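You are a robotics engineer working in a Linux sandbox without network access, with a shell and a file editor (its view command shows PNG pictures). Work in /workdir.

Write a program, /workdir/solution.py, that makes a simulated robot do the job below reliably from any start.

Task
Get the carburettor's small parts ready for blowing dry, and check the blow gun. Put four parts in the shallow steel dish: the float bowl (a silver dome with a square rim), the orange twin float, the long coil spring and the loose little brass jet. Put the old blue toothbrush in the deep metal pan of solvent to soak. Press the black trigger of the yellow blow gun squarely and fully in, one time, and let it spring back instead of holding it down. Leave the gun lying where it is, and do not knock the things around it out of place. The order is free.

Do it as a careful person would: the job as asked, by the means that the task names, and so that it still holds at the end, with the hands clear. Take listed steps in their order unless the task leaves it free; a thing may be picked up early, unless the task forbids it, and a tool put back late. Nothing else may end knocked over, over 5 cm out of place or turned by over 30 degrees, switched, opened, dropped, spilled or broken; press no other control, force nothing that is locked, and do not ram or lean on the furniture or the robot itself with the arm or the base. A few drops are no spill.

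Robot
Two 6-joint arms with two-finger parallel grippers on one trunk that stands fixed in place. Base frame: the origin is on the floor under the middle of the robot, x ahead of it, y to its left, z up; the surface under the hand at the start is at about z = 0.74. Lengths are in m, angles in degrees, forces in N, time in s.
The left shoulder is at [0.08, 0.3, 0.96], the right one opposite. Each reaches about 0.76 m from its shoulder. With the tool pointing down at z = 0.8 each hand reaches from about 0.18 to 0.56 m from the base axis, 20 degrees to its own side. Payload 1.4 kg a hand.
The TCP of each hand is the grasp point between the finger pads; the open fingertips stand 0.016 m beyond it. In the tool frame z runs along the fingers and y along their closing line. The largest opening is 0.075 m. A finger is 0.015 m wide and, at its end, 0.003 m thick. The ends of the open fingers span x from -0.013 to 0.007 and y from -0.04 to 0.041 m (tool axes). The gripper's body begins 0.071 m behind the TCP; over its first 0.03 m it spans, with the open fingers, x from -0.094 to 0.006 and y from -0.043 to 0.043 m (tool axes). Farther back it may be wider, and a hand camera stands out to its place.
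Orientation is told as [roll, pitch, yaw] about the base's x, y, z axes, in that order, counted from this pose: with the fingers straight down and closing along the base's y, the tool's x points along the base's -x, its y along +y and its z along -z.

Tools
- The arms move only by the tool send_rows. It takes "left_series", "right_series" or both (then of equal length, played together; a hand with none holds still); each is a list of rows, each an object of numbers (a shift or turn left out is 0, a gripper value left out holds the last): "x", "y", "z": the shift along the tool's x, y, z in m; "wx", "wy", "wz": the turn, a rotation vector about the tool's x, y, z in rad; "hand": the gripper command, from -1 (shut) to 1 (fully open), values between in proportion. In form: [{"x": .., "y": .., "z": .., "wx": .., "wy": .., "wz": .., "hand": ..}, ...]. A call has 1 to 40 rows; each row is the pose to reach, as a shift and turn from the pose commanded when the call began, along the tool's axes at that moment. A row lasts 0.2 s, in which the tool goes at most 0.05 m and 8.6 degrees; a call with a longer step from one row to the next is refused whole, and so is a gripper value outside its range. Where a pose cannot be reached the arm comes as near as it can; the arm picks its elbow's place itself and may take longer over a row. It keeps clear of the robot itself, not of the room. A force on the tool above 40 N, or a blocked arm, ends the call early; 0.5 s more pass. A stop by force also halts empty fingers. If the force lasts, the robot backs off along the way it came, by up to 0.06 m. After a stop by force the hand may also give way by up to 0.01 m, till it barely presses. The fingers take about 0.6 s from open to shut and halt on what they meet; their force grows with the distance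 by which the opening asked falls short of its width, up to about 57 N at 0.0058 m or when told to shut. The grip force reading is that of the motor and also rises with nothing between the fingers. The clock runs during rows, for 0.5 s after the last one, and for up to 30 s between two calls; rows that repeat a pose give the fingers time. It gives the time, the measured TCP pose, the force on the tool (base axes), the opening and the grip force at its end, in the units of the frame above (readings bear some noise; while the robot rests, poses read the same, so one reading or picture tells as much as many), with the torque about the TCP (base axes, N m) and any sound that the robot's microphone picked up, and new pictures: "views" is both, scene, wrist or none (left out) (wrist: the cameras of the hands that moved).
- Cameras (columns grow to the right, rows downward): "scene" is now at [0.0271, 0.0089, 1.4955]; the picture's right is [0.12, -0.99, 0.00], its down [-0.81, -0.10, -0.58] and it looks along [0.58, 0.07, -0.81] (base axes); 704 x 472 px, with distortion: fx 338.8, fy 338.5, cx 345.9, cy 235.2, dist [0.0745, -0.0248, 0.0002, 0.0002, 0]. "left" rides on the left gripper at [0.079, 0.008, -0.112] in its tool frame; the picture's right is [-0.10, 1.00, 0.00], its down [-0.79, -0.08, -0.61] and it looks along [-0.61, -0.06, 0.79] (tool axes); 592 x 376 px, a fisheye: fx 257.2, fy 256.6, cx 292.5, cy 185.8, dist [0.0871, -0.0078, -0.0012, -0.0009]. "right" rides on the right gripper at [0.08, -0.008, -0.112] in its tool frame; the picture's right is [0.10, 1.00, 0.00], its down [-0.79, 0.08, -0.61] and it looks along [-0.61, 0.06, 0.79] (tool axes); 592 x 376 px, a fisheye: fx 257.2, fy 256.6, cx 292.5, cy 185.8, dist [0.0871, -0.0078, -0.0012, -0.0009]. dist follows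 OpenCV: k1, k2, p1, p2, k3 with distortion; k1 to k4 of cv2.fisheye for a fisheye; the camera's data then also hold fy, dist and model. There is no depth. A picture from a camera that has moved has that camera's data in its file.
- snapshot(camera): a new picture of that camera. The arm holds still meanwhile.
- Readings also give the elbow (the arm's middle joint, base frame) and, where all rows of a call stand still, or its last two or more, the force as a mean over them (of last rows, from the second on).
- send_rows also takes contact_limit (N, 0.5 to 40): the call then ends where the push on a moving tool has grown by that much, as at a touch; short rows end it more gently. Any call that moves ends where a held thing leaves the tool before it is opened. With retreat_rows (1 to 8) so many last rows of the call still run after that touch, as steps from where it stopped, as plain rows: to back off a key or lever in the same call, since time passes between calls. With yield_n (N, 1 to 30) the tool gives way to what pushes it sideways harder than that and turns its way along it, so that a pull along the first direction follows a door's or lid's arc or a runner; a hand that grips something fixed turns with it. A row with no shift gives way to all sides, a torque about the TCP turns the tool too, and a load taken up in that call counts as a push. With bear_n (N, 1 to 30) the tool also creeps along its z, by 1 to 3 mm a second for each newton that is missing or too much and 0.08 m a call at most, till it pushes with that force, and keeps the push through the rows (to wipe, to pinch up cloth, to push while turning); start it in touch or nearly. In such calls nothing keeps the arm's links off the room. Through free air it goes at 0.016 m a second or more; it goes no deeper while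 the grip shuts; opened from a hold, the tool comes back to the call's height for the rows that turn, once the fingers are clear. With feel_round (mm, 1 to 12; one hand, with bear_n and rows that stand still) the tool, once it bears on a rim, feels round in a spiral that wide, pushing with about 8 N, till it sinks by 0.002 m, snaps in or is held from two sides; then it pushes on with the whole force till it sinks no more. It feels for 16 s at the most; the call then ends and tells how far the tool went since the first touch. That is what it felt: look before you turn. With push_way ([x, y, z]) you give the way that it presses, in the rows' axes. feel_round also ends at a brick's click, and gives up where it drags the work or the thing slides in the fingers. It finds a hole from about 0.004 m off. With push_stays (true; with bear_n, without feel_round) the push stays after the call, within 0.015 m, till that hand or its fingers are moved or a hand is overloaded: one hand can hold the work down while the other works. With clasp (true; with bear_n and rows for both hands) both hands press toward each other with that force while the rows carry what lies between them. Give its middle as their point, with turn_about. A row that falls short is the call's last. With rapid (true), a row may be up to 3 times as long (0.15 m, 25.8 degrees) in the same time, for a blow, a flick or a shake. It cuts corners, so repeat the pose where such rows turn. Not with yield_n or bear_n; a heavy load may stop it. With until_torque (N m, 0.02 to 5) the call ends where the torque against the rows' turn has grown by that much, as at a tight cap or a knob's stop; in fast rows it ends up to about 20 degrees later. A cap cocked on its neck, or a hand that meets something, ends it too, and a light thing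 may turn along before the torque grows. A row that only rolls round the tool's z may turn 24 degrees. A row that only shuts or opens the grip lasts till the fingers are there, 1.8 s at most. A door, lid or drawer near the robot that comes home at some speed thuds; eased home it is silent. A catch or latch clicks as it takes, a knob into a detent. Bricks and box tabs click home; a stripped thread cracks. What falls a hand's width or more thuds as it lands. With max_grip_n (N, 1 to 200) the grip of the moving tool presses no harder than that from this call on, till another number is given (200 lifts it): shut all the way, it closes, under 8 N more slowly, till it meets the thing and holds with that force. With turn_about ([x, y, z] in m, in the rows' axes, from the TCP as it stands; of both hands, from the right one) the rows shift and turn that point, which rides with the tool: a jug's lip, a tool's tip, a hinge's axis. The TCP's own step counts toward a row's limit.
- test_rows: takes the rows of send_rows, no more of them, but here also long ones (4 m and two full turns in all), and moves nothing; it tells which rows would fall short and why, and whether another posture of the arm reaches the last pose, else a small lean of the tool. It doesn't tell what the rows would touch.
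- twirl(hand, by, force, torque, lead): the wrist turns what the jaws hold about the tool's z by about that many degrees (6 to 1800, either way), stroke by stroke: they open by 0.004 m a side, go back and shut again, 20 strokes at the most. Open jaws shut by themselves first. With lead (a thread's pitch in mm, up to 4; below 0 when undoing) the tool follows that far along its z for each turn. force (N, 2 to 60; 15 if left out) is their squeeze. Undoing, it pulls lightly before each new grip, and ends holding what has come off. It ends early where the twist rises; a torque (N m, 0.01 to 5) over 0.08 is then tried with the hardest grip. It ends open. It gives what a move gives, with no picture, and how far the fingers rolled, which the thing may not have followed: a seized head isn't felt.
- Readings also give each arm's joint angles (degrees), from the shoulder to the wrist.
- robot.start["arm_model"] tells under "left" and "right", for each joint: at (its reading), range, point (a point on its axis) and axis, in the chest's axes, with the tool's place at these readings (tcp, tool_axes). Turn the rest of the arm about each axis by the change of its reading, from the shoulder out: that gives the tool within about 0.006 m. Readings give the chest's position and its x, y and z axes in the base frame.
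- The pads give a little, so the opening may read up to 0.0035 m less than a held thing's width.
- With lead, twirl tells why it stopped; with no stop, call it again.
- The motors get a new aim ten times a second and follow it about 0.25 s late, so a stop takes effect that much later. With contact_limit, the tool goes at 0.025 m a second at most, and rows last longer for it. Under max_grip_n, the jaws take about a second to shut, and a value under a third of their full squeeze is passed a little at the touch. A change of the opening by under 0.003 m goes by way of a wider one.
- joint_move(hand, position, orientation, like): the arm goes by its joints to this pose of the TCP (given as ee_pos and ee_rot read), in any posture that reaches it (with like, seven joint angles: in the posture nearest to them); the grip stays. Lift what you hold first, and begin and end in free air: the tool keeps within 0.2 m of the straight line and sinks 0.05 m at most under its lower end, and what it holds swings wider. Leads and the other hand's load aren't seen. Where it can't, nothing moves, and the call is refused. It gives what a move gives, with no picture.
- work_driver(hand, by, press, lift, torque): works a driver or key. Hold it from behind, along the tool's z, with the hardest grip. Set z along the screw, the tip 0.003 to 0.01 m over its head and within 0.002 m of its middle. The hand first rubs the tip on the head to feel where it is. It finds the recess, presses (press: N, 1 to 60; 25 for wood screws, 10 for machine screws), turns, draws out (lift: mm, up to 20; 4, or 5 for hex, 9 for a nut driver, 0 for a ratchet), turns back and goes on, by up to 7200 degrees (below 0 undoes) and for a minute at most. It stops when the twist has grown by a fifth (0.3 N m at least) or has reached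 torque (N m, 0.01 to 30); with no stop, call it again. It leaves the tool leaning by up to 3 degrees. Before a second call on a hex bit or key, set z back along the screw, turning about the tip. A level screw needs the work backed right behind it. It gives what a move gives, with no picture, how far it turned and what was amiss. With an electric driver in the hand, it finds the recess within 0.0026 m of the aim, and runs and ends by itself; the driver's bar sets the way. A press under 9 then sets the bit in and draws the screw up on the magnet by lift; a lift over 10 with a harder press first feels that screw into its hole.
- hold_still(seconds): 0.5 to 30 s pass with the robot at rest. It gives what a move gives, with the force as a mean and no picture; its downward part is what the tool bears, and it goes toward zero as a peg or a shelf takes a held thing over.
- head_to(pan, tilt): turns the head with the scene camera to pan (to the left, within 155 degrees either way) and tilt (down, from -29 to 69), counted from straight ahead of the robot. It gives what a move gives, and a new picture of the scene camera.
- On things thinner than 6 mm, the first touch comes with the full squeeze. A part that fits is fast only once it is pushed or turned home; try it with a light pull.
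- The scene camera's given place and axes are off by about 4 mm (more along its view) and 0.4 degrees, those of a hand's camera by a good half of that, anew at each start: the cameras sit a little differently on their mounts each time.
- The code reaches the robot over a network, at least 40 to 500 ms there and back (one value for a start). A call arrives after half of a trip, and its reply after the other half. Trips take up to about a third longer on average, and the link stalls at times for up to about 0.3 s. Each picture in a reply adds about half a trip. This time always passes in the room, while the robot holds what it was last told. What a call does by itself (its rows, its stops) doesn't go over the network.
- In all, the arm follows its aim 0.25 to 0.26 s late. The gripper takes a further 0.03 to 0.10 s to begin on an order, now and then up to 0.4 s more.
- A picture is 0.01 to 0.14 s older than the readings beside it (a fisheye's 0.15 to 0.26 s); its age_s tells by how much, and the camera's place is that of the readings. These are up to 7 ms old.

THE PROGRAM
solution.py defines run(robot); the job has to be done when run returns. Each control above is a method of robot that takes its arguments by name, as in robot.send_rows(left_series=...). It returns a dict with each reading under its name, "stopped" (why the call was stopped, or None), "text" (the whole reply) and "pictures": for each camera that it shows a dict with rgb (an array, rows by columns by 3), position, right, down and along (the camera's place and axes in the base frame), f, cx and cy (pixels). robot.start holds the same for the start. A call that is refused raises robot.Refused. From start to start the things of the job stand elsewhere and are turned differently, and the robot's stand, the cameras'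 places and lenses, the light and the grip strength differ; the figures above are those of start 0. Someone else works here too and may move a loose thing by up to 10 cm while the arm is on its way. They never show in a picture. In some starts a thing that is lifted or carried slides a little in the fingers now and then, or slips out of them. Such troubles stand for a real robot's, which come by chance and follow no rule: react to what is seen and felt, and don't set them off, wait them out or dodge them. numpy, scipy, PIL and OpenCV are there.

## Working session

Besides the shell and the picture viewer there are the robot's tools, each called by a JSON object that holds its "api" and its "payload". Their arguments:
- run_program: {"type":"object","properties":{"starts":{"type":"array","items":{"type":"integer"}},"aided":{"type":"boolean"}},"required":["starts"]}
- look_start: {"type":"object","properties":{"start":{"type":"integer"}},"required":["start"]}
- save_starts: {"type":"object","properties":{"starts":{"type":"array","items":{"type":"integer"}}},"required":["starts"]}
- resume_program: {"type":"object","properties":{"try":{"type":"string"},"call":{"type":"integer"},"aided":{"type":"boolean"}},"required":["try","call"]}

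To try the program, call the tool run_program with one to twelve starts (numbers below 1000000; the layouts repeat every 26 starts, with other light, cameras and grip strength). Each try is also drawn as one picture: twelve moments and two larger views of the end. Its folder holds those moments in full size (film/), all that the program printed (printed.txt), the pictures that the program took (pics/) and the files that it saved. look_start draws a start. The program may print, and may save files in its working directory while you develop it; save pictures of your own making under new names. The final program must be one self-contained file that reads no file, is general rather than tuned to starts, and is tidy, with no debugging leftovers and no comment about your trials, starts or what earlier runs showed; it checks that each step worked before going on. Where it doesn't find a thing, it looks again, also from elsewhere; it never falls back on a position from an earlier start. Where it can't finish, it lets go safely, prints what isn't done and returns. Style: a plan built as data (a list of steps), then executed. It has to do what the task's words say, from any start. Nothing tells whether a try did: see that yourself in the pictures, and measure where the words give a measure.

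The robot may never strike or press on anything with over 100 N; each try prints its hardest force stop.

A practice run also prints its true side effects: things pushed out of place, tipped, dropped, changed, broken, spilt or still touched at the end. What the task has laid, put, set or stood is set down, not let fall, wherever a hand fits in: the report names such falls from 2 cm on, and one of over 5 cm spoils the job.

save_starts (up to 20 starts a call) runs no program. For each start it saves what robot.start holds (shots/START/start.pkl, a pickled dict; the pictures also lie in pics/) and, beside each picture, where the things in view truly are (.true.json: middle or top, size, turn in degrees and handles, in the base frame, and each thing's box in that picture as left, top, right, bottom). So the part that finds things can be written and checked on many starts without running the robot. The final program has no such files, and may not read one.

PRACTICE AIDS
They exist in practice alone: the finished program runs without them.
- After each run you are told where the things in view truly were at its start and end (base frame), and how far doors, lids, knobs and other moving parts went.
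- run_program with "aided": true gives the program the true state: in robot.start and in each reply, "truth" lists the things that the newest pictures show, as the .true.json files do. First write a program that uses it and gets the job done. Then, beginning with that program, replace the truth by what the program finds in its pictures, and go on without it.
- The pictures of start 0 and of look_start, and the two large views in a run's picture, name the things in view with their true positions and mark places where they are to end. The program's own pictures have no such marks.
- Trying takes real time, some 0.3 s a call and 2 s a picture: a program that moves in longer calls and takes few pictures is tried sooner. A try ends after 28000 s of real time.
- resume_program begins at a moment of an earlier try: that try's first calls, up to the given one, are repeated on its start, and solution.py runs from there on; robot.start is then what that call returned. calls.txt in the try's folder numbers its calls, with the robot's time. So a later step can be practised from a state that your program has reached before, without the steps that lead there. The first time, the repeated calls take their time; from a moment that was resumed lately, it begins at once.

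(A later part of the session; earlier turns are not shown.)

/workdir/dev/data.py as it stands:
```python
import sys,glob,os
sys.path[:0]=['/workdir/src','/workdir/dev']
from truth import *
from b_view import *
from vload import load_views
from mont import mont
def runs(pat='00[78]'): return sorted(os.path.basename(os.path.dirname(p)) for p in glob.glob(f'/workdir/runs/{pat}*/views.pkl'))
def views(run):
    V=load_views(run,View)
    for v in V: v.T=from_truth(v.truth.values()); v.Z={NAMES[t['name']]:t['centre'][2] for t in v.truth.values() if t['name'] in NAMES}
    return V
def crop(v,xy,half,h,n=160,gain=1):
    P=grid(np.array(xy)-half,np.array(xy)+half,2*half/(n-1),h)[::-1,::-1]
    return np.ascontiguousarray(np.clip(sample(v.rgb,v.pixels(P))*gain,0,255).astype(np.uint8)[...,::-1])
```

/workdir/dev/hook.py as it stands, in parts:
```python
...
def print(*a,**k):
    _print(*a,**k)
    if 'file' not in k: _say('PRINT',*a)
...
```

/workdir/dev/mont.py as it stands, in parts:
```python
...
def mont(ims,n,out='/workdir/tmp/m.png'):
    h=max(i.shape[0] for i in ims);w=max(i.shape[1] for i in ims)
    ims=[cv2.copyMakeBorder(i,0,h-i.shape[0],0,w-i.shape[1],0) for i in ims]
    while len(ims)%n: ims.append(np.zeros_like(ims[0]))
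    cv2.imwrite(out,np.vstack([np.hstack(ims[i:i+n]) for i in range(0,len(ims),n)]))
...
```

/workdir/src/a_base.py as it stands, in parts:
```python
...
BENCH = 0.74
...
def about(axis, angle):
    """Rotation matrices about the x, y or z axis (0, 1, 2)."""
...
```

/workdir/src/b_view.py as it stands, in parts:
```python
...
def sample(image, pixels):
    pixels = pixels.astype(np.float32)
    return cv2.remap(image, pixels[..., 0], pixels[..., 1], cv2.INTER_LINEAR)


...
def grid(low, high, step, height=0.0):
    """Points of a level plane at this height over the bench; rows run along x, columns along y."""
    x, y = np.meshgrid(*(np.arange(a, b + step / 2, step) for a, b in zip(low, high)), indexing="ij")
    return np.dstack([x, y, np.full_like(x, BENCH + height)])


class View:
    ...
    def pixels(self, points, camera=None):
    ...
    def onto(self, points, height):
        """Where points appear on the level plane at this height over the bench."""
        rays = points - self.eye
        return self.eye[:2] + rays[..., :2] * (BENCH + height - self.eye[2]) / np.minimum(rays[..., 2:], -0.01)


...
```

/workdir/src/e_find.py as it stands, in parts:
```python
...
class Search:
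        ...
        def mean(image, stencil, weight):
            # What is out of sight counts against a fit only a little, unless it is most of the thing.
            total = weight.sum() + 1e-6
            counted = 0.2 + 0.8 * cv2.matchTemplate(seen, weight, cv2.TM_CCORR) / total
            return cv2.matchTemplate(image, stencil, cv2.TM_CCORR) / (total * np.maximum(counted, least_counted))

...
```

```bash
cd /workdir; ls runs | tail -20; cat dev/tr.sh dev/sv.py; python3 dev/sm.py 015 | cut -c1-900
```

```text
013_start125
013_start126
013_start127
013_start128
013_start129
013_start2
014_start119
014_start124
014_start127
014_start128
014_start130
014_start131
014_start132
014_start17
015_start1
015_start10
015_start12
015_start3
015_start6
015_start7
#!/bin/bash
sed -E 's/ +(left|right) joints allow.*\]//' /workdir/runs/$1/trace.txt | awk '/^ +err/{printf " e%s", substr($0,11); next}{printf "\n%s",$0}' | tr -s ' ' | sed 's/, / /g'
from data import *
from e_find import *
def draw(v,mask=True):
    im=v.rgb.astype(np.uint8)[...,::-1].copy()
    if mask: cv2.drawContours(im,cv2.findContours(v.mask.astype(np.uint8),cv2.RETR_LIST,cv2.CHAIN_APPROX_NONE)[0],-1,(255,128,0))
    for old,oth,d,r in getattr(v,'finds',[]):
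        if r:
            t=Thing(**r)
            for p in shapes(t.name): cv2.polylines(im,[cv2.convexHull(np.int32(v.pixels(carry(t.pose,p))))],True,(0,255,0))
    cv2.putText(im,f'{v.run}/{v.k}',(2,12),0,.45,(0,255,255)); return im
if __name__=='__main__':
    ims=[]
    for a in sys.argv[1:]:
        r,ks=a.split(':'); V=views(os.path.basename(sorted(map(os.path.dirname,glob.glob(f'/workdir/runs/*_start{r}/views.pkl')))[-1]))
        ims+=[draw(V[int(k)]) for k in ks.split(',')]
    mont(ims,2)
1 #sur #tri g0l click@18 #too g3l <DROP brush [0.542 0.191 0.84 ]> <the brush is not in the fingers.> #bow g0r <DROP bowl [ 0.438 -0.103  0.828]> <the bowl is not in the fingers.> g1r #twi g2r <DROP float [ 0.485 -0.091  0.869]> <the float is not in the fingers.> L25:NO-float L26:float(s1.54,13mm) g6l L27:float(s0.89,11mm) L28:float(s0.61,1mm) g7l L29:float(s0.96,10mm) L30:float(s0.85,5mm) #spr g3l <DROP spring [ 0.446 -0.124  0.817]> <the spring is not in the fingers.> L35:spring(s1.11,4mm) g8r #jet g3r g4r <DROP jet [ 0.398 -0.089  0.814]> <the jet is not in the fingers.> g23r g23r g23r <the jet sits oddly in the fingers.> g19r g20r g19r #cle <All done.>
10 #sur #tri g0l click@18 #too g4l <DROP brush [0.563 0.194 0.854]> thud@33 <the brush is not in the fingers.> g4l L12:brush(s0.98,1mm) #bow g0r <DROP bowl [ 0.399 -0.076  0.835]> <the bowl is not in the fingers.> L18:bowl(s1.34,12mm) L21:dish(s1.11,8mm) #twi g1r <DROP float [ 0.493 -0.133  0.824]> <the float is not in the fingers.> L25:float(s1.54,28mm) g10l <the fingers have come down on something.> g10l L29:NO-float <the float is not where it was.> L31:NO-float <the float is not where it was.> L33:NO-float <the float is not where it was.> g9l L35:NO-float <the float is not where it was.> #spr g1r <DROP spring [ 0.444 -0.104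  0.815]> <the spring is not in the fingers.> g5r #jet g1r L43:jet(s1.71,92mm) g3r L45:NO-jet <the jet is not where it was.> L48:NO-jet <the jet is not where it was.> L51:NO-jet <the jet is not where it was.> L54:NO-jet <the jet is not where it was.> L57:NO-jet <the
12 #sur #tri g0l click@18 #too g0l <DROP brush [0.469 0.209 0.832]> <the brush is not in the fingers.> #bow g0r L16:bowl(s1.32,79mm) g0r <DROP bowl [ 0.344 -0.001  0.836]> <the bowl is not in the fingers.> L19:bowl(s1.05,19mm) g0l L20:bowl(s0.9,13mm) g0r #twi g1r <DROP float [0.357 0.008 0.819]> <the float is not in the fingers.> g3r L29:unmatched L30:dish(s1.08,4mm) #spr g4l <DROP spring [ 0.322 -0.027  0.83 ]> <the spring is not in the fingers.> g5r L37:dish(s1.08,1mm) #jet g6r <DROP jet [0.361 0.015 0.812]> <the jet is not in the fingers.> L41:NO-jet g16r L43:jet(s0.55,2mm) L44:jet(s0.55,0mm) <the jet sits oddly in the fingers.> g13l L46:jet(s0.57,8mm) g16l L47:jet(s0.57,0mm) L48:jet(s0.57,0mm) F15@225 F25@226 <the fingers have come down on something.> L49:jet(s0.87,8mm) g13l L50:jet(s0.87,0mm) L51:jet(s0.87,0mm) F19@249 L53:jet(s2.01,31mm) #cle <All done.>
3 #sur #tri g0l click@18 #too g3l <DROP brush [0.471 0.243 0.808]> <the brush is not in the fingers.> g3l #bow g1r L15:bowl(s1.26,59mm) g0r L17:bowl(s1.06,2mm) <DROP bowl [ 0.381 -0.08   0.835]> <the bowl is not in the fingers.> L18:NO-bowl L19:NO-bowl L20:NO-bowl L22:NO-bowl L23:NO-bowl L24:NO-bowl L25:NO-bowl L26:NO-bowl L27:NO-bowl L28:NO-bowl L29:NO-bowl L30:NO-bowl L31:NO-bowl L32:NO-bowl L33:NO-bowl L34:NO-bowl L35:NO-bowl L36:NO-bowl L37:NO-bowl L38:NO-bowl <the bowl is not to be seen.> L39:NO-bowl L40:bowl(s1.0,97mm) g7l L41:bowl(s0.66,16mm) g2r L42:bowl(s0.66,0mm) L43:bowl(s0.66,0mm) <the bowl is not in the fingers.> L44:bowl(s1.31,55mm) g1l L45:bowl(s1.05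,36mm) g1l L46:bowl(s1.05,0mm) L47:bowl(s1.05,0mm) <the bowl is not in the fingers.> L48:NO-bowl L49:NO-bowl L50:NO-bowl L52:NO-bowl L53:NO-bowl L54:NO-bowl L55:NO-bowl L56:NO-bowl L57:NO-bowl L58:NO-bowl L59:NO-bowl L60:NO-bow
6 #sur #tri g0l click@24 #too g3l <DROP brush [0.542 0.138 0.833]> <the brush is not in the fingers.> #bow g0r <the bowl is not in the fingers.> L20:NO-bowl L21:bowl(s1.08,63mm) g0r L22:bowl(s0.89,16mm) L23:bowl(s0.81,9mm) L24:bowl(s0.63,4mm) L26:bowl(s0.81,18mm) #twi g1r <DROP float [ 0.513 -0.091  0.83 ]> <the float is not in the fingers.> L29:NO-float L30:NO-float L31:NO-float L33:float(s1.04,103mm) g7l L34:NO-float <the float is not where it was.> L35:NO-float L36:NO-float L37:NO-float L39:float(s1.09,101mm) g7l L40:float(s0.59,9mm) L41:NO-float <the float is not where it was.> L42:NO-float L43:NO-float L44:NO-float L46:float(s1.04,105mm) g7r L47:float(s0.65,6mm) g5r L48:float(s0.73,4mm) L49:float(s0.73,1mm) L50:float(s0.72,4mm) <the float is not in the fingers.> L51:NO-float L52:NO-float L53:NO-float L55:float(s1.07,108mm) g7r L56:float(s0.64,5mm) g6l L57:float(s0.56,7mm) g5r L58:NO
7 #sur L5:NO-spring L6:NO-spring L7:spring(s2.14,81mm) #tri g0l click@27 #too g4l <DROP brush [0.553 0.208 0.9  ]> thud@42 <the brush is not in the fingers.> L13:brush(s1.48,42mm) g4l #bow g0r <DROP bowl [ 0.392 -0.012  0.837]> <the bowl is not in the fingers.> g1r #twi g1r <DROP float [ 0.432 -0.037  0.84 ]> <the float is not in the fingers.> L28:float(s1.12,117mm) g4r g1r L31:float(s1.91,55mm) g2r #spr g1r <DROP spring [ 0.377 -0.096  0.828]> <the spring is not in the fingers.> L38:spring(s1.89,55mm) g7r #jet g3r <the jet sits oddly in the fingers.> g3r <DROP jet [0.387 0.005 0.823]> <the jet is not in the fingers.> L48:jet(s2.05,23mm) g15l L49:jet(s0.83,15mm) g15l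 L50:jet(s1.39,14mm) g14l <the fingers have come down on something.> L53:NO-jet L54:jet(s0.7,8mm) g17r L55:jet(s0.7,0mm) L56:jet(s0.7,0mm) <the fingers have come down on something.> L57:NO-jet L58:jet(s0.81,3mm) g18r g17r g18
```

```bash
cd /workdir/dev; export OMP_NUM_THREADS=1 OPENBLAS_NUM_THREADS=1; python3 sv.py 10:44,45,28,29,30,31; ./tr.sh 015_start10 | grep -n -A28 "STEP put the jet" | cut -c1-200
```

```text
304:STEP put the jet in the dish
305-GRIP jet 1.9 right x-10 a-0+0 l-0
306-GRIP jet 1.9 right x-10 a-0+0 l-0
307-TRUE main jet [0.296 0.03 0.743] -90.0 -> [0.207 0.042 0.743] -91.0 87
308- 185 t562.7 r n13 [0.2791 0.0416 0.8095] F[-2.8 -2.1 0.8] w0.0747 0.0 e[-1.2 0.4 2.2]
309- look 43 True [-2.3 -1.3 -2.1] [-0.6 0. 0.1]
310-FIND jet [0.212 0.042] -3 f0.0 s1.71 [-91. 12.]
311-GRIP jet 3.3 right x-9 a-0+0 l-10
312- 187 t569.4 r n9 [0.1893 0.0526 0.8068] F[2.7 3.1 -1.2] w0.0747 0.1 e[-2.5 -3.8 -2.7]
313- look 44 True [ 1.1 -0.5 -1.7] [-0. -0.2 -0.1]
314-FIND jet [0.213 0.042] -5 f0.0 s1.40 [1. 0.]
315- 189 t572.4 r n2 [0.1892 0.0525 0.8068] F[0.8 1.1 0.0] w0.0258 0.1
316- 190 t574.0 r n5 [0.1955 0.0579 0.7803] F[-0.3 -1.8 1.8] w0.0258 0.0 e[ 3.2 0.6 -1.1]
317- look 45 True [-0.7 0.6 0.3] [-0.1 0. 0.2]
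318-FIND NONE jet [0.213 0.042] -5 f0.0 s1.40 None
319-PRINT While trying to put the jet in the dish: the jet is not where it was.
320- 192 t577.1 r n2 [0.1952 0.0578 0.7799] F[-1.8 -1.0 1.9] w0.0459 0.0
321- 193 t579.1 r n7 [0.1968 0.0587 0.8369] F[-0.3 -0.8 -2.0] w0.0459 0.1 e[1.8 1.3 1.9]
322- 194 t581.5 r n8 [0.2311 0.0598 0.855] F[-5.8 -7.9 0.0] w0.0459 0.0 e[ 1.8 -0.8 -0.1]
323- 195 t582.8 r n2 [0.2311 0.0598 0.855] F[-1.2 -1.9 1.3] w0.075 0.0
324- look 46 True [0.4 1.3 0.8] [ 0.3 -0.1 -0.1]
325-FIND jet [0.212 0.042] -3 f0.0 s1.85 [-1. 0.]
326-GRIP jet 3.3 right x-9 a-0+0 l-10
327-GRIP jet 3.3 right x-9 a-0+0 l-10
328- 197 t591.8 r n8 [0.1904 0.056 0.8108] F[1.4 4.2 -2.0] w0.075 0.1 e[-1.2 1. 0.8]
329- look 47 True [-0.3 -2. -1.3] [-0.2 0.1 0.1]
330-FIND jet [0.213 0.042] -5 f0.0 s1.42 [1. 0.]
331- 199 t595.1 r n2 [0.1905 0.0551 0.8105] F[0.7 2.0 -1.0] w0.0261 0.1
332- 200 t596.7 r n5 [0.1932 0.0564 0.7802] F[-0.4 0.4 1.4] w0.0261 0.1 e[-0. -1. -1.]
```

View /workdir/tmp/m.png

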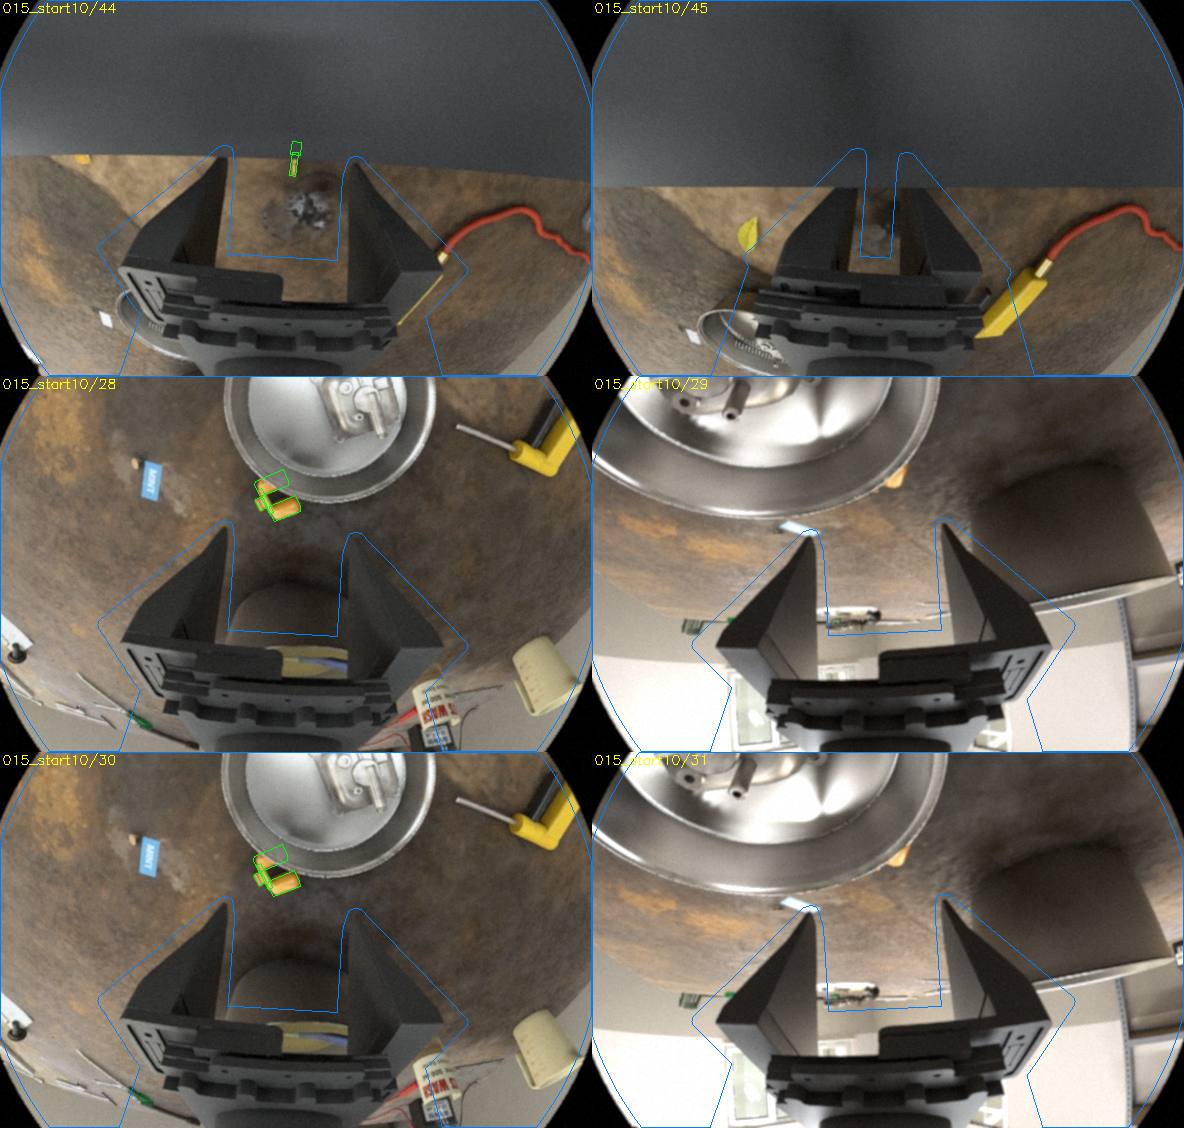

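```bash
cd /workdir/runs; ls 015_start1; for r in 015_start1 015_start12; do echo == $r; grep -E "TRUE (float bowl|twin float|slide|main)|DROP|STEP|PRINT" $r/trace.txt | cut -c1-170; done
```

```text
calls.txt
film
film.png
log.pkl
pics
printed.txt
solution.py
trace.txt
views.pkl
== 015_start1
STEP look the bench over
STEP press the blow gun's trigger once
STEP put the toothbrush in the solvent
PRINT : DROP brush [0.542 0.191 0.84 ]
PRINT While trying to put the toothbrush in the solvent: the brush is not in the fingers.
STEP put the float bowl in the dish
TRUE float bowl [0.42, -0.231, 0.76] -90.0 -> [0.421, -0.234, 0.799] -90.0 0
TRUE float bowl [0.421, -0.234, 0.799] -90.0 -> [0.442, -0.109, 0.822] -133.0 1
PRINT : DROP bowl [ 0.438 -0.103  0.828]
TRUE float bowl [0.442, -0.109, 0.822] -133.0 -> [0.444, -0.102, 0.774] -129.0 0
PRINT While trying to put the float bowl in the dish: the bowl is not in the fingers.
TRUE float bowl [0.444, -0.102, 0.774] -130.0 -> [0.442, -0.102, 0.812] -130.0 1
TRUE float bowl [0.442, -0.102, 0.812] -130.0 -> [0.443, -0.066, 0.82] 122.0 1
TRUE float bowl [0.443, -0.066, 0.82] 122.0 -> [0.441, -0.062, 0.799] 122.0 1
TRUE float bowl [0.441, -0.062, 0.799] 122.0 -> [0.439, -0.06, 0.787] 122.0 1
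TRUE float bowl [0.439, -0.06, 0.787] 122.0 -> [0.439, -0.06, 0.776] 122.0 1
STEP put the twin float in the dish
TRUE twin float [0.58, -0.197, 0.749] -90.0 -> [0.578, -0.199, 0.785] -91.0 1
TRUE twin float [0.578, -0.199, 0.785] -91.0 -> [0.497, -0.098, 0.861] 135.0 3
PRINT : DROP float [ 0.485 -0.091  0.869]
TRUE twin float [0.497, -0.098, 0.861] 135.0 -> [0.482, -0.099, 0.771] -141.0 90
PRINT While trying to put the twin float in the dish: the float is not in the fingers.
TRUE twin float [0.485, -0.095, 0.772] 31.0 -> [0.486, -0.094, 0.809] 55.0 90
TRUE twin float [0.486, -0.094, 0.809] 55.0 -> [0.476, -0.097, 0.815] 152.0 90
TRUE twin float [0.476, -0.097, 0.815] 152.0 -> [0.477, -0.098, 0.801] 102.0 90
TRUE twin float [0.477, -0.098, 0.801] 102.0 -> [0.476, -0.098, 0.785] 163.0 90
TRUE twin float [0.476, -0.098, 0.785] 163.0 -> [0.477, -0.098, 0.774] 129.0 90
STEP put the spring in the dish
TRUE slide spring [0.34, -0.158, 0.748] -2.0 -> [0.34, -0.156, 0.785] -1.0 0
TRUE slide spring [0.34, -0.156, 0.785] -1.0 -> [0.434, -0.116, 0.808] -30.0 1
PRINT : DROP spring [ 0.446 -0.124  0.817]
TRUE slide spring [0.434, -0.116, 0.808] -30.0 -> [0.433, -0.117, 0.762] -30.0 0
PRINT While trying to put the spring in the dish: the spring is not in the fingers.
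TRUE slide spring [0.431, -0.118, 0.762] -30.0 -> [0.432, -0.118, 0.802] -29.0 0
TRUE slide spring [0.432, -0.118, 0.802] -29.0 -> [0.439, -0.114, 0.812] -30.0 1
TRUE slide spring [0.439, -0.114, 0.812] -30.0 -> [0.433, -0.118, 0.778] -30.0 0
TRUE slide spring [0.433, -0.118, 0.778] -30.0 -> [0.436, -0.116, 0.77] -30.0 0
TRUE slide spring [0.436, -0.116, 0.77] -30.0 -> [0.436, -0.116, 0.762] -31.0 0
STEP put the jet in the dish
TRUE main jet [0.347, 0.029, 0.744] -91.0 -> [0.348, 0.029, 0.783] -91.0 84
TRUE main jet [0.348, 0.029, 0.783] -91.0 -> [0.395, -0.074, 0.803] 14.0 84
PRINT : DROP jet [ 0.398 -0.089  0.814]
TRUE main jet [0.395, -0.074, 0.803] 14.0 -> [0.4, -0.072, 0.757] -164.0 87
PRINT While trying to put the jet in the dish: the jet is not in the fingers.
PRINT While trying to put the jet in the dish: the jet sits oddly in the fingers.
TRUE float bowl [0.447, -0.058, 0.774] 118.0 -> [0.459, -0.056, 0.774] 119.0 0
TRUE main jet [0.401, -0.066, 0.757] -161.0 -> [0.407, -0.062, 0.758] -163.0 89
TRUE main jet [0.407, -0.062, 0.758] -163.0 -> [0.409, -0.062, 0.794] -167.0 86
TRUE main jet [0.409, -0.062, 0.794] -167.0 -> [0.402, -0.079, 0.8] 163.0 69
TRUE main jet [0.402, -0.079, 0.8] 163.0 -> [0.397, -0.074, 0.775] 162.0 69
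TRUE main jet [0.397, -0.074, 0.775] 162.0 -> [0.4, -0.073, 0.766] 163.0 69
TRUE main jet [0.4, -0.073, 0.766] 163.0 -> [0.402, -0.071, 0.759] 174.0 77
STEP take the hands clear
PRINT All done.
== 015_start12
STEP look the bench over
STEP press the blow gun's trigger once
STEP put the toothbrush in the solvent
PRINT : DROP brush [0.469 0.209 0.832]
PRINT While trying to put the toothbrush in the solvent: the brush is not in the fingers.
STEP put the float bowl in the dish
TRUE float bowl [0.32, -0.18, 0.76] -90.0 -> [0.307, -0.256, 0.76] -88.0 0
TRUE float bowl [0.306, -0.257, 0.76] -88.0 -> [0.305, -0.255, 0.801] -88.0 0
TRUE float bowl [0.305, -0.255, 0.801] -88.0 -> [0.34, -0.005, 0.832] -149.0 1
PRINT : DROP bowl [ 0.344 -0.001  0.836]
TRUE float bowl [0.34, -0.005, 0.832] -149.0 -> [0.34, -0.007, 0.774] -153.0 0
PRINT While trying to put the float bowl in the dish: the bowl is not in the fingers.
TRUE float bowl [0.339, -0.008, 0.774] -152.0 -> [0.338, -0.01, 0.814] -152.0 1
TRUE float bowl [0.338, -0.01, 0.814] -152.0 -> [0.362, -0.031, 0.818] 72.0 6
TRUE float bowl [0.362, -0.031, 0.818] 72.0 -> [0.37, -0.03, 0.82] 61.0 2
TRUE float bowl [0.37, -0.03, 0.82] 61.0 -> [0.37, -0.037, 0.798] 61.0 1
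TRUE float bowl [0.37, -0.037, 0.798] 61.0 -> [0.37, -0.038, 0.785] 61.0 1
TRUE float bowl [0.37, -0.038, 0.785] 61.0 -> [0.373, -0.035, 0.778] 61.0 1
STEP put the twin float in the dish
TRUE twin float [0.479, -0.146, 0.749] -90.0 -> [0.479, -0.145, 0.789] -90.0 1
TRUE twin float [0.479, -0.145, 0.789] -90.0 -> [0.344, 0.011, 0.807] -45.0 0
PRINT : DROP float [0.357 0.008 0.819]
TRUE twin float [0.344, 0.011, 0.807] -45.0 -> [0.348, 0.007, 0.764] -52.0 9
PRINT While trying to put the twin float in the dish: the float is not in the fingers.
TRUE twin float [0.349, 0.01, 0.764] -50.0 -> [0.35, 0.01, 0.803] -50.0 8
TRUE twin float [0.35, 0.01, 0.803] -50.0 -> [0.343, 0.01, 0.809] -44.0 8
TRUE twin float [0.343, 0.011, 0.809] -44.0 -> [0.341, 0.013, 0.785] -44.0 8
TRUE twin float [0.341, 0.013, 0.785] -44.0 -> [0.34, 0.013, 0.773] -44.0 8
TRUE twin float [0.34, 0.013, 0.773] -44.0 -> [0.342, 0.015, 0.764] -44.0 8
STEP put the spring in the dish
TRUE slide spring [0.24, -0.114, 0.748] 13.0 -> [0.239, -0.112, 0.785] 12.0 0
TRUE slide spring [0.239, -0.112, 0.785] 12.0 -> [0.325, -0.053, 0.819] 119.0 1
PRINT : DROP spring [ 0.322 -0.027  0.83 ]
TRUE slide spring [0.325, -0.053, 0.819] 119.0 -> [0.327, -0.051, 0.762] 123.0 0
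PRINT While trying to put the spring in the dish: the spring is not in the fingers.
TRUE slide spring [0.33, -0.049, 0.762] 121.0 -> [0.329, -0.049, 0.802] 121.0 1
TRUE slide spring [0.331, -0.05, 0.803] 136.0 -> [0.335, -0.052, 0.782] 135.0 1
TRUE slide spring [0.335, -0.052, 0.782] 135.0 -> [0.332, -0.053, 0.77] 135.0 1
TRUE slide spring [0.332, -0.053, 0.77] 135.0 -> [0.335, -0.052, 0.763] 135.0 1
STEP put the jet in the dish
TRUE main jet [0.247, 0.079, 0.743] -104.0 -> [0.246, 0.078, 0.783] -104.0 86
TRUE main jet [0.246, 0.078, 0.783] -104.0 -> [0.312, 0.001, 0.805] 130.0 112
TRUE main jet [0.312, 0.001, 0.805] 130.0 -> [0.348, 0.011, 0.797] 83.0 96
PRINT : DROP jet [0.361 0.015 0.812]
TRUE main jet [0.348, 0.011, 0.797] 83.0 -> [0.347, 0.008, 0.757] 61.0 85
PRINT While trying to put the jet in the dish: the jet is not in the fingers.
PRINT While trying to put the jet in the dish: the jet sits oddly in the fingers.
PRINT While trying to put the jet in the dish: the fingers have come down on something.
TRUE twin float [0.344, 0.012, 0.763] -41.0 -> [0.343, 0.013, 0.802] -40.0 0
TRUE twin float [0.343, 0.013, 0.802] -40.0 -> [0.292, -0.036, 0.806] -16.0 1
TRUE twin float [0.292, -0.036, 0.806] -16.0 -> [0.292, -0.041, 0.79] -16.0 0
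TRUE main jet [0.346, 0.009, 0.757] 58.0 -> [0.34, 0.011, 0.759] 64.0 87
TRUE float bowl [0.37, -0.029, 0.776] 65.0 -> [0.359, -0.035, 0.79] 67.0 18
TRUE twin float [0.292, -0.041, 0.79] -16.0 -> [0.284, -0.047, 0.78] -16.0 1
TRUE slide spring [0.333, -0.053, 0.762] 137.0 -> [0.328, -0.057, 0.765] 137.0 62
TRUE main jet [0.34, 0.011, 0.759] 64.0 -> [0.295, -0.023, 0.757] 88.0 100
TRUE float bowl [0.359, -0.035, 0.791] 68.0 -> [0.35, -0.035, 0.774] 66.0 0
TRUE twin float [0.284, -0.048, 0.779] -16.0 -> [0.299, -0.053, 0.787] 19.0 36
TRUE slide spring [0.328, -0.058, 0.765] 138.0 -> [0.329, -0.064, 0.764] 156.0 72
TRUE main jet [0.295, -0.023, 0.757] 90.0 -> [0.305, -0.017, 0.757] 75.0 87
TRUE twin float [0.299, -0.053, 0.787] 19.0 -> [0.3, -0.043, 0.774] 25.0 35
STEP take the hands clear
PRINT All done.
```

```bash
cd /workdir/dev; export OMP_NUM_THREADS=1 OPENBLAS_NUM_THREADS=1; python3 sv.py 6:20,21,26,29 3:18,19; ./tr.sh 015_start6 | grep -A45 "STEP put the float bowl" | cut -c1-170
```

```text
STEP put the float bowl in the dish
GRIP bowl 0.8 right x-5 a-0+0 l10
GRIP bowl 0.8 right x-5 a-0+0 l10
 65 t210.0 r n17 [0.4107 -0.2268 0.8172] F[-0.8 -0.6 1.5] w0.0751 0.0 e[-0.9 1.3 -3.6]
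 look 18 True [-4.1 0.5 0.6] [0.2 0.3 0.2]
FIND bowl [ 0.417 -0.228] -2 f0.0 s1.65 [ 1. -2.]
 67 t213.6 r n5 [0.4173 -0.2312 0.79] F[-1.0 -0.3 2.3] w0.0751 0.0 e[ 0.5 -1.4 0. ]
 look 19 True [-0.2 0.8 -0. ] [ 0. -0. 0.2]
FIND bowl [ 0.417 -0.228] -1 f0.0 s1.47 [-0. -0.]
 69 t216.8 r n3 [0.4153 -0.2298 0.7824] F[-0.4 -0.9 1.2] w0.0751 0.0 e[-1.4 0.8 -0.5]
 70 t218.0 r n3 [0.4179 -0.2321 0.7717] F[0.0 -0.1 1.2] w0.0751 0.0 e[ 1.2 -1.5 0.8]
 71 t219.2 r n3 [0.4166 -0.2294 0.7643] F[-0.2 0.4 1.7] w0.0751 0.1 e[-0.2 1.2 -0.5]
 72 t222.6 r n3 [0.4159 -0.2294 0.7635] F[-1.3 -0.3 1.2] w0.0528 16.2
TRUE float bowl [0.42 -0.231 0.76] -90.0 -> [0.42 -0.229 0.799] -90.0 0
 73 t224.4 r n6 [0.4163 -0.2279 0.8034] F[1.0 -0.3 -2.8] w0.0528 16.4 e[ 0.6 1.5 -0.4]
TRUE float bowl [0.42 -0.229 0.799] -90.0 -> [0.381 -0.22 0.755] -96.0 159
 74 t226.6 r n29 [0.4289 -0.2169 0.8285] F[-2.7 0.3 0.1] w0.0348 0.0 stopped in row 7 (right hand): the held thing left the tool; the commanded pose is now the measured o
PRINT While trying to put the float bowl in the dish: the bowl is not in the fingers.
 76 t235.0 r n11 [0.434 -0.2095 0.8606] F[-4.1 -0.9 -1.3] w0.0 17.9 e[ 0.2 -1. 1.7]
 77 t237.3 r n2 [0.434 -0.2091 0.8608] F[0.3 0.9 0.4] w0.0745 0.0
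 look 20 True [ 1.3 0.4 -0.6] [-0.2 -0.1 -0.2]
FIND NONE bowl [ 0.43 -0.213] 9 f0.0 s0.00 None
 79 t243.8 r n19 [0.4338 -0.1905 0.8556] F[1.1 0.0 1.1] w0.0745 0.0 e[ 0.9 1.2 -3. ]
 look 21 True [-0.7 -0.2 -0.2] [-0.1 0.2 -0.2]
FIND bowl [ 0.368 -0.212] -8 f0.0 s1.08 [-63. 0.]
GRIP bowl 0.8 right x-0 a90+0 l10
GRIP bowl 0.8 right x-0 a90+0 l10
 81 t249.7 r n12 [0.374 -0.2195 0.823] F[2.8 1.1 -0.3] w0.0745 0.1 e[ 1.3 -0.8 2.1]
 look 22 True [-2.5 0.3 -0.2] [-0.4 -0. 0.2]
FIND bowl [ 0.381 -0.202] 3 f0.0 s0.89 [13. 10.]
GRIP bowl 0.8 right x-0 a90+0 l10
 83 t255.0 r n8 [0.3873 -0.2073 0.8201] F[-2.5 -0.9 -1.0] w0.0745 0.2 e[-2. 1.3 -0.8]
 look 23 True [ 0. -2.1 0.1] [ 0.5 0. -0.3]
FIND bowl [ 0.373 -0.204] 2 f0.0 s0.81 [-9. -2.]
 85 t258.7 r n5 [0.3808 -0.2084 0.79] F[0.6 -0.1 0.9] w0.0745 0.0 e[-0.1 -0.5 -0.4]
 look 24 True [ 0.7 0.5 -0.3] [-0. 0. 0.]
FIND bowl [ 0.377 -0.201] -1 f0.0 s0.63 [4. 2.]
 87 t262.6 r n4 [0.3849 -0.2051 0.7839] F[-3.7 -1.2 0.9] w0.0745 0.0 e[0.8 1. 0.2]
 88 t264.0 r n4 [0.3835 -0.207 0.7709] F[-0.7 -0.3 1.8] w0.0745 0.1 e[-0.7 -0.8 -0.6]
 89 t265.2 r n3 [0.3843 -0.2055 0.765] F[-3.5 -0.9 0.4] w0.0745 0.0 e[ 0.1 0.6 -0.5]
 90 t267.9 r n3 [0.3858 -0.2048 0.765] F[-0.2 0.3 1.1] w0.0548 16.1
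TRUE float bowl [0.384 -0.221 0.755] -93.0 -> [0.383 -0.221 0.796] -93.0 158
 91 t269.7 r n6 [0.3851 -0.2049 0.8059] F[0.7 0.4 -2.6] w0.0548 16.6 e[-0.4 -0. 0.4]
TRUE float bowl [0.383 -0.221 0.796] -93.0 -> [0.449 -0.077 0.813] -62.0 159
 92 t273.6 r n16 [0.444 -0.0595 0.8242] F[-4.0 -3.2 0.8] w0.0548 16.8 e[-1. 1. -0.7]
 look 25 True [-1. -2.5 0.6] [-0.2 -0. -0.2]
```

View /workdir/tmp/m.png

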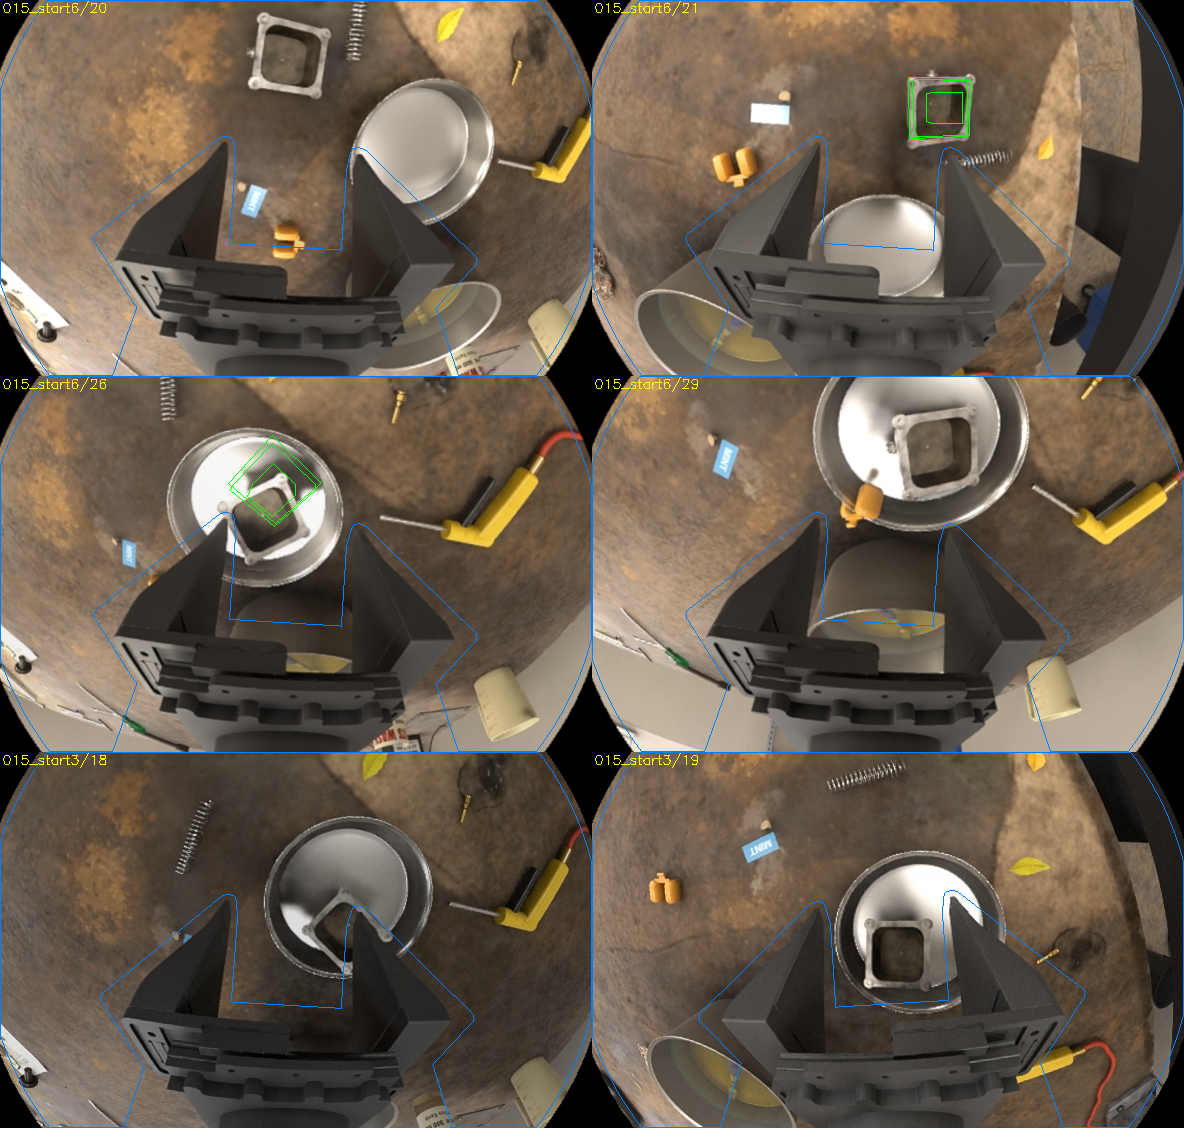

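```bash
cd /workdir/dev; export OMP_NUM_THREADS=1 OPENBLAS_NUM_THREADS=1; cat data.py; grep "TRUE float bowl" ../runs/015_start3/trace.txt | head; cat > u1.py <<'E'
from data import *
from e_find import *
V=views('015_start6'); W=views('015_start3')
ims=[]
for v,xy,h in [(V[k],[.381,-.217],.028) for k in (20,21,22,23,24)]+[(W[k],[.385,-.07],.042) for k in (18,19,20)]:
    p=grid(np.array(xy)-.05,np.array(xy)+.05,.0003,h)
    im=sample(v.rgb,v.pixels(p)).astype(np.uint8)[...,::-1].copy()
    cv2.putText(im,f'{v.k} {np.round(v.eye-[*xy,BENCH],2)}',(2,12),0,.45,(0,255,255)); ims.append(im)
mont(ims,4)
E
python3 u1.py
```

```text
import sys,glob,os
sys.path[:0]=['/workdir/src','/workdir/dev']
from truth import *
from b_view import *
from vload import load_views
from mont import mont
def runs(pat='00[78]'): return sorted(os.path.basename(os.path.dirname(p)) for p in glob.glob(f'/workdir/runs/{pat}*/views.pkl'))
def views(run):
    V=load_views(run,View)
    for v in V: v.T=from_truth(v.truth.values()); v.Z={NAMES[t['name']]:t['centre'][2] for t in v.truth.values() if t['name'] in NAMES}
    return V
def crop(v,xy,half,h,n=160,gain=1):
    P=grid(np.array(xy)-half,np.array(xy)+half,2*half/(n-1),h)[::-1,::-1]
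    return np.ascontiguousarray(np.clip(sample(v.rgb,v.pixels(P))*gain,0,255).astype(np.uint8)[...,::-1])
TRUE float bowl [0.259, -0.178, 0.76] -65.0 -> [0.302, -0.217, 0.76] -67.0 0
TRUE float bowl [0.303, -0.217, 0.76] -66.0 -> [0.304, -0.217, 0.802] -66.0 0
TRUE float bowl [0.304, -0.217, 0.802] -66.0 -> [0.384, -0.088, 0.832] -127.0 6
TRUE float bowl [0.384, -0.088, 0.832] -127.0 -> [0.424, -0.026, 0.769] 55.0 159
TRUE float bowl [0.424, -0.026, 0.769] 55.0 -> [0.418, -0.047, 0.769] 82.0 160
TRUE float bowl [0.418, -0.047, 0.769] 82.0 -> [0.412, -0.05, 0.769] 81.0 158
TRUE float bowl [0.41, -0.052, 0.769] 85.0 -> [0.403, -0.05, 0.769] 125.0 157
TRUE float bowl [0.404, -0.053, 0.769] 127.0 -> [0.408, -0.058, 0.769] 131.0 158
TRUE float bowl [0.41, -0.061, 0.769] 136.0 -> [0.416, -0.062, 0.769] 134.0 158
```

View /workdir/tmp/m.png

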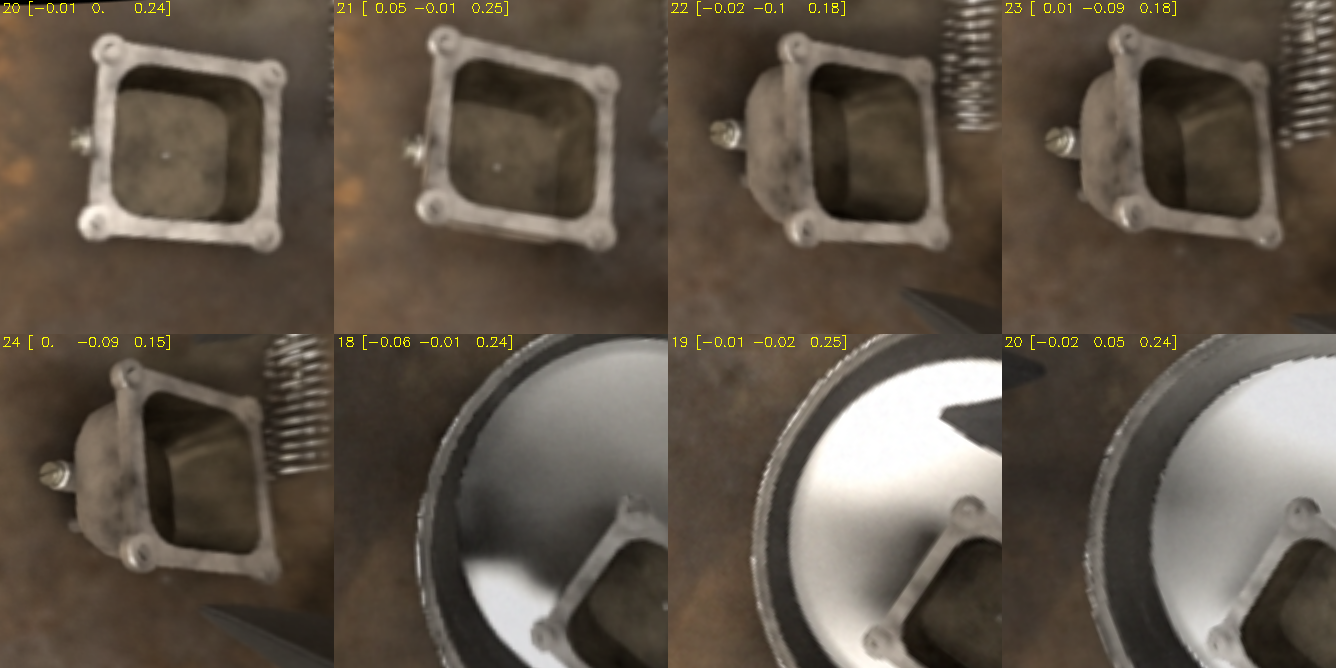

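```bash
cd /workdir/dev; export OMP_NUM_THREADS=1 OPENBLAS_NUM_THREADS=1; cat > u2.py <<'E'
from data import *
from e_find import *
V=views('015_start6')
obs={20:[(108,50),(272,75),(265,235),(95,222)],21:[(110,42),(269,80),(266,234),(98,208)],22:[(126,48),(252,70),(267,234),(137,229)],24:[(127,42),(248,76),(264,233),(138,220)]}
P=[]
for c in range(4):
    f=lambda p:np.concatenate([V[k].onto(p,.028)-(np.array([.331,-.267])+.0003*np.array(o[c][::-1])) for k,o in obs.items()])
    r=least_squares(f,[.38,-.22,.77]); P.append(r.x); print(np.round(r.x-[0,0,BENCH],4),np.abs(r.fun).max())
P=np.array(P); m=P.mean(0); print(m); d=(P[3]-P[0]+P[2]-P[1]); a=np.arctan2(d[1],d[0]); print(np.degrees(a)); print(np.round((P-[*m[:2],BENCH])@about(2,a),4))
E
python3 u2.py
```

```text
[ 0.3465 -0.2337  0.0359] 0.0005261311045279826
[ 0.352  -0.1846  0.0194] 0.00064646829865872
[ 0.4012 -0.1873  0.0279] 0.00048070979558928473
[ 0.3956 -0.2363  0.045 ] 0.0008920056727500791
[ 0.37382614 -0.21047323  0.77204692]
-3.11854790197804
[[-0.026  -0.0247  0.0359]
 [-0.0232  0.0247  0.0194]
 [ 0.0261  0.0246  0.0279]
 [ 0.0231 -0.0246  0.045 ]]
```

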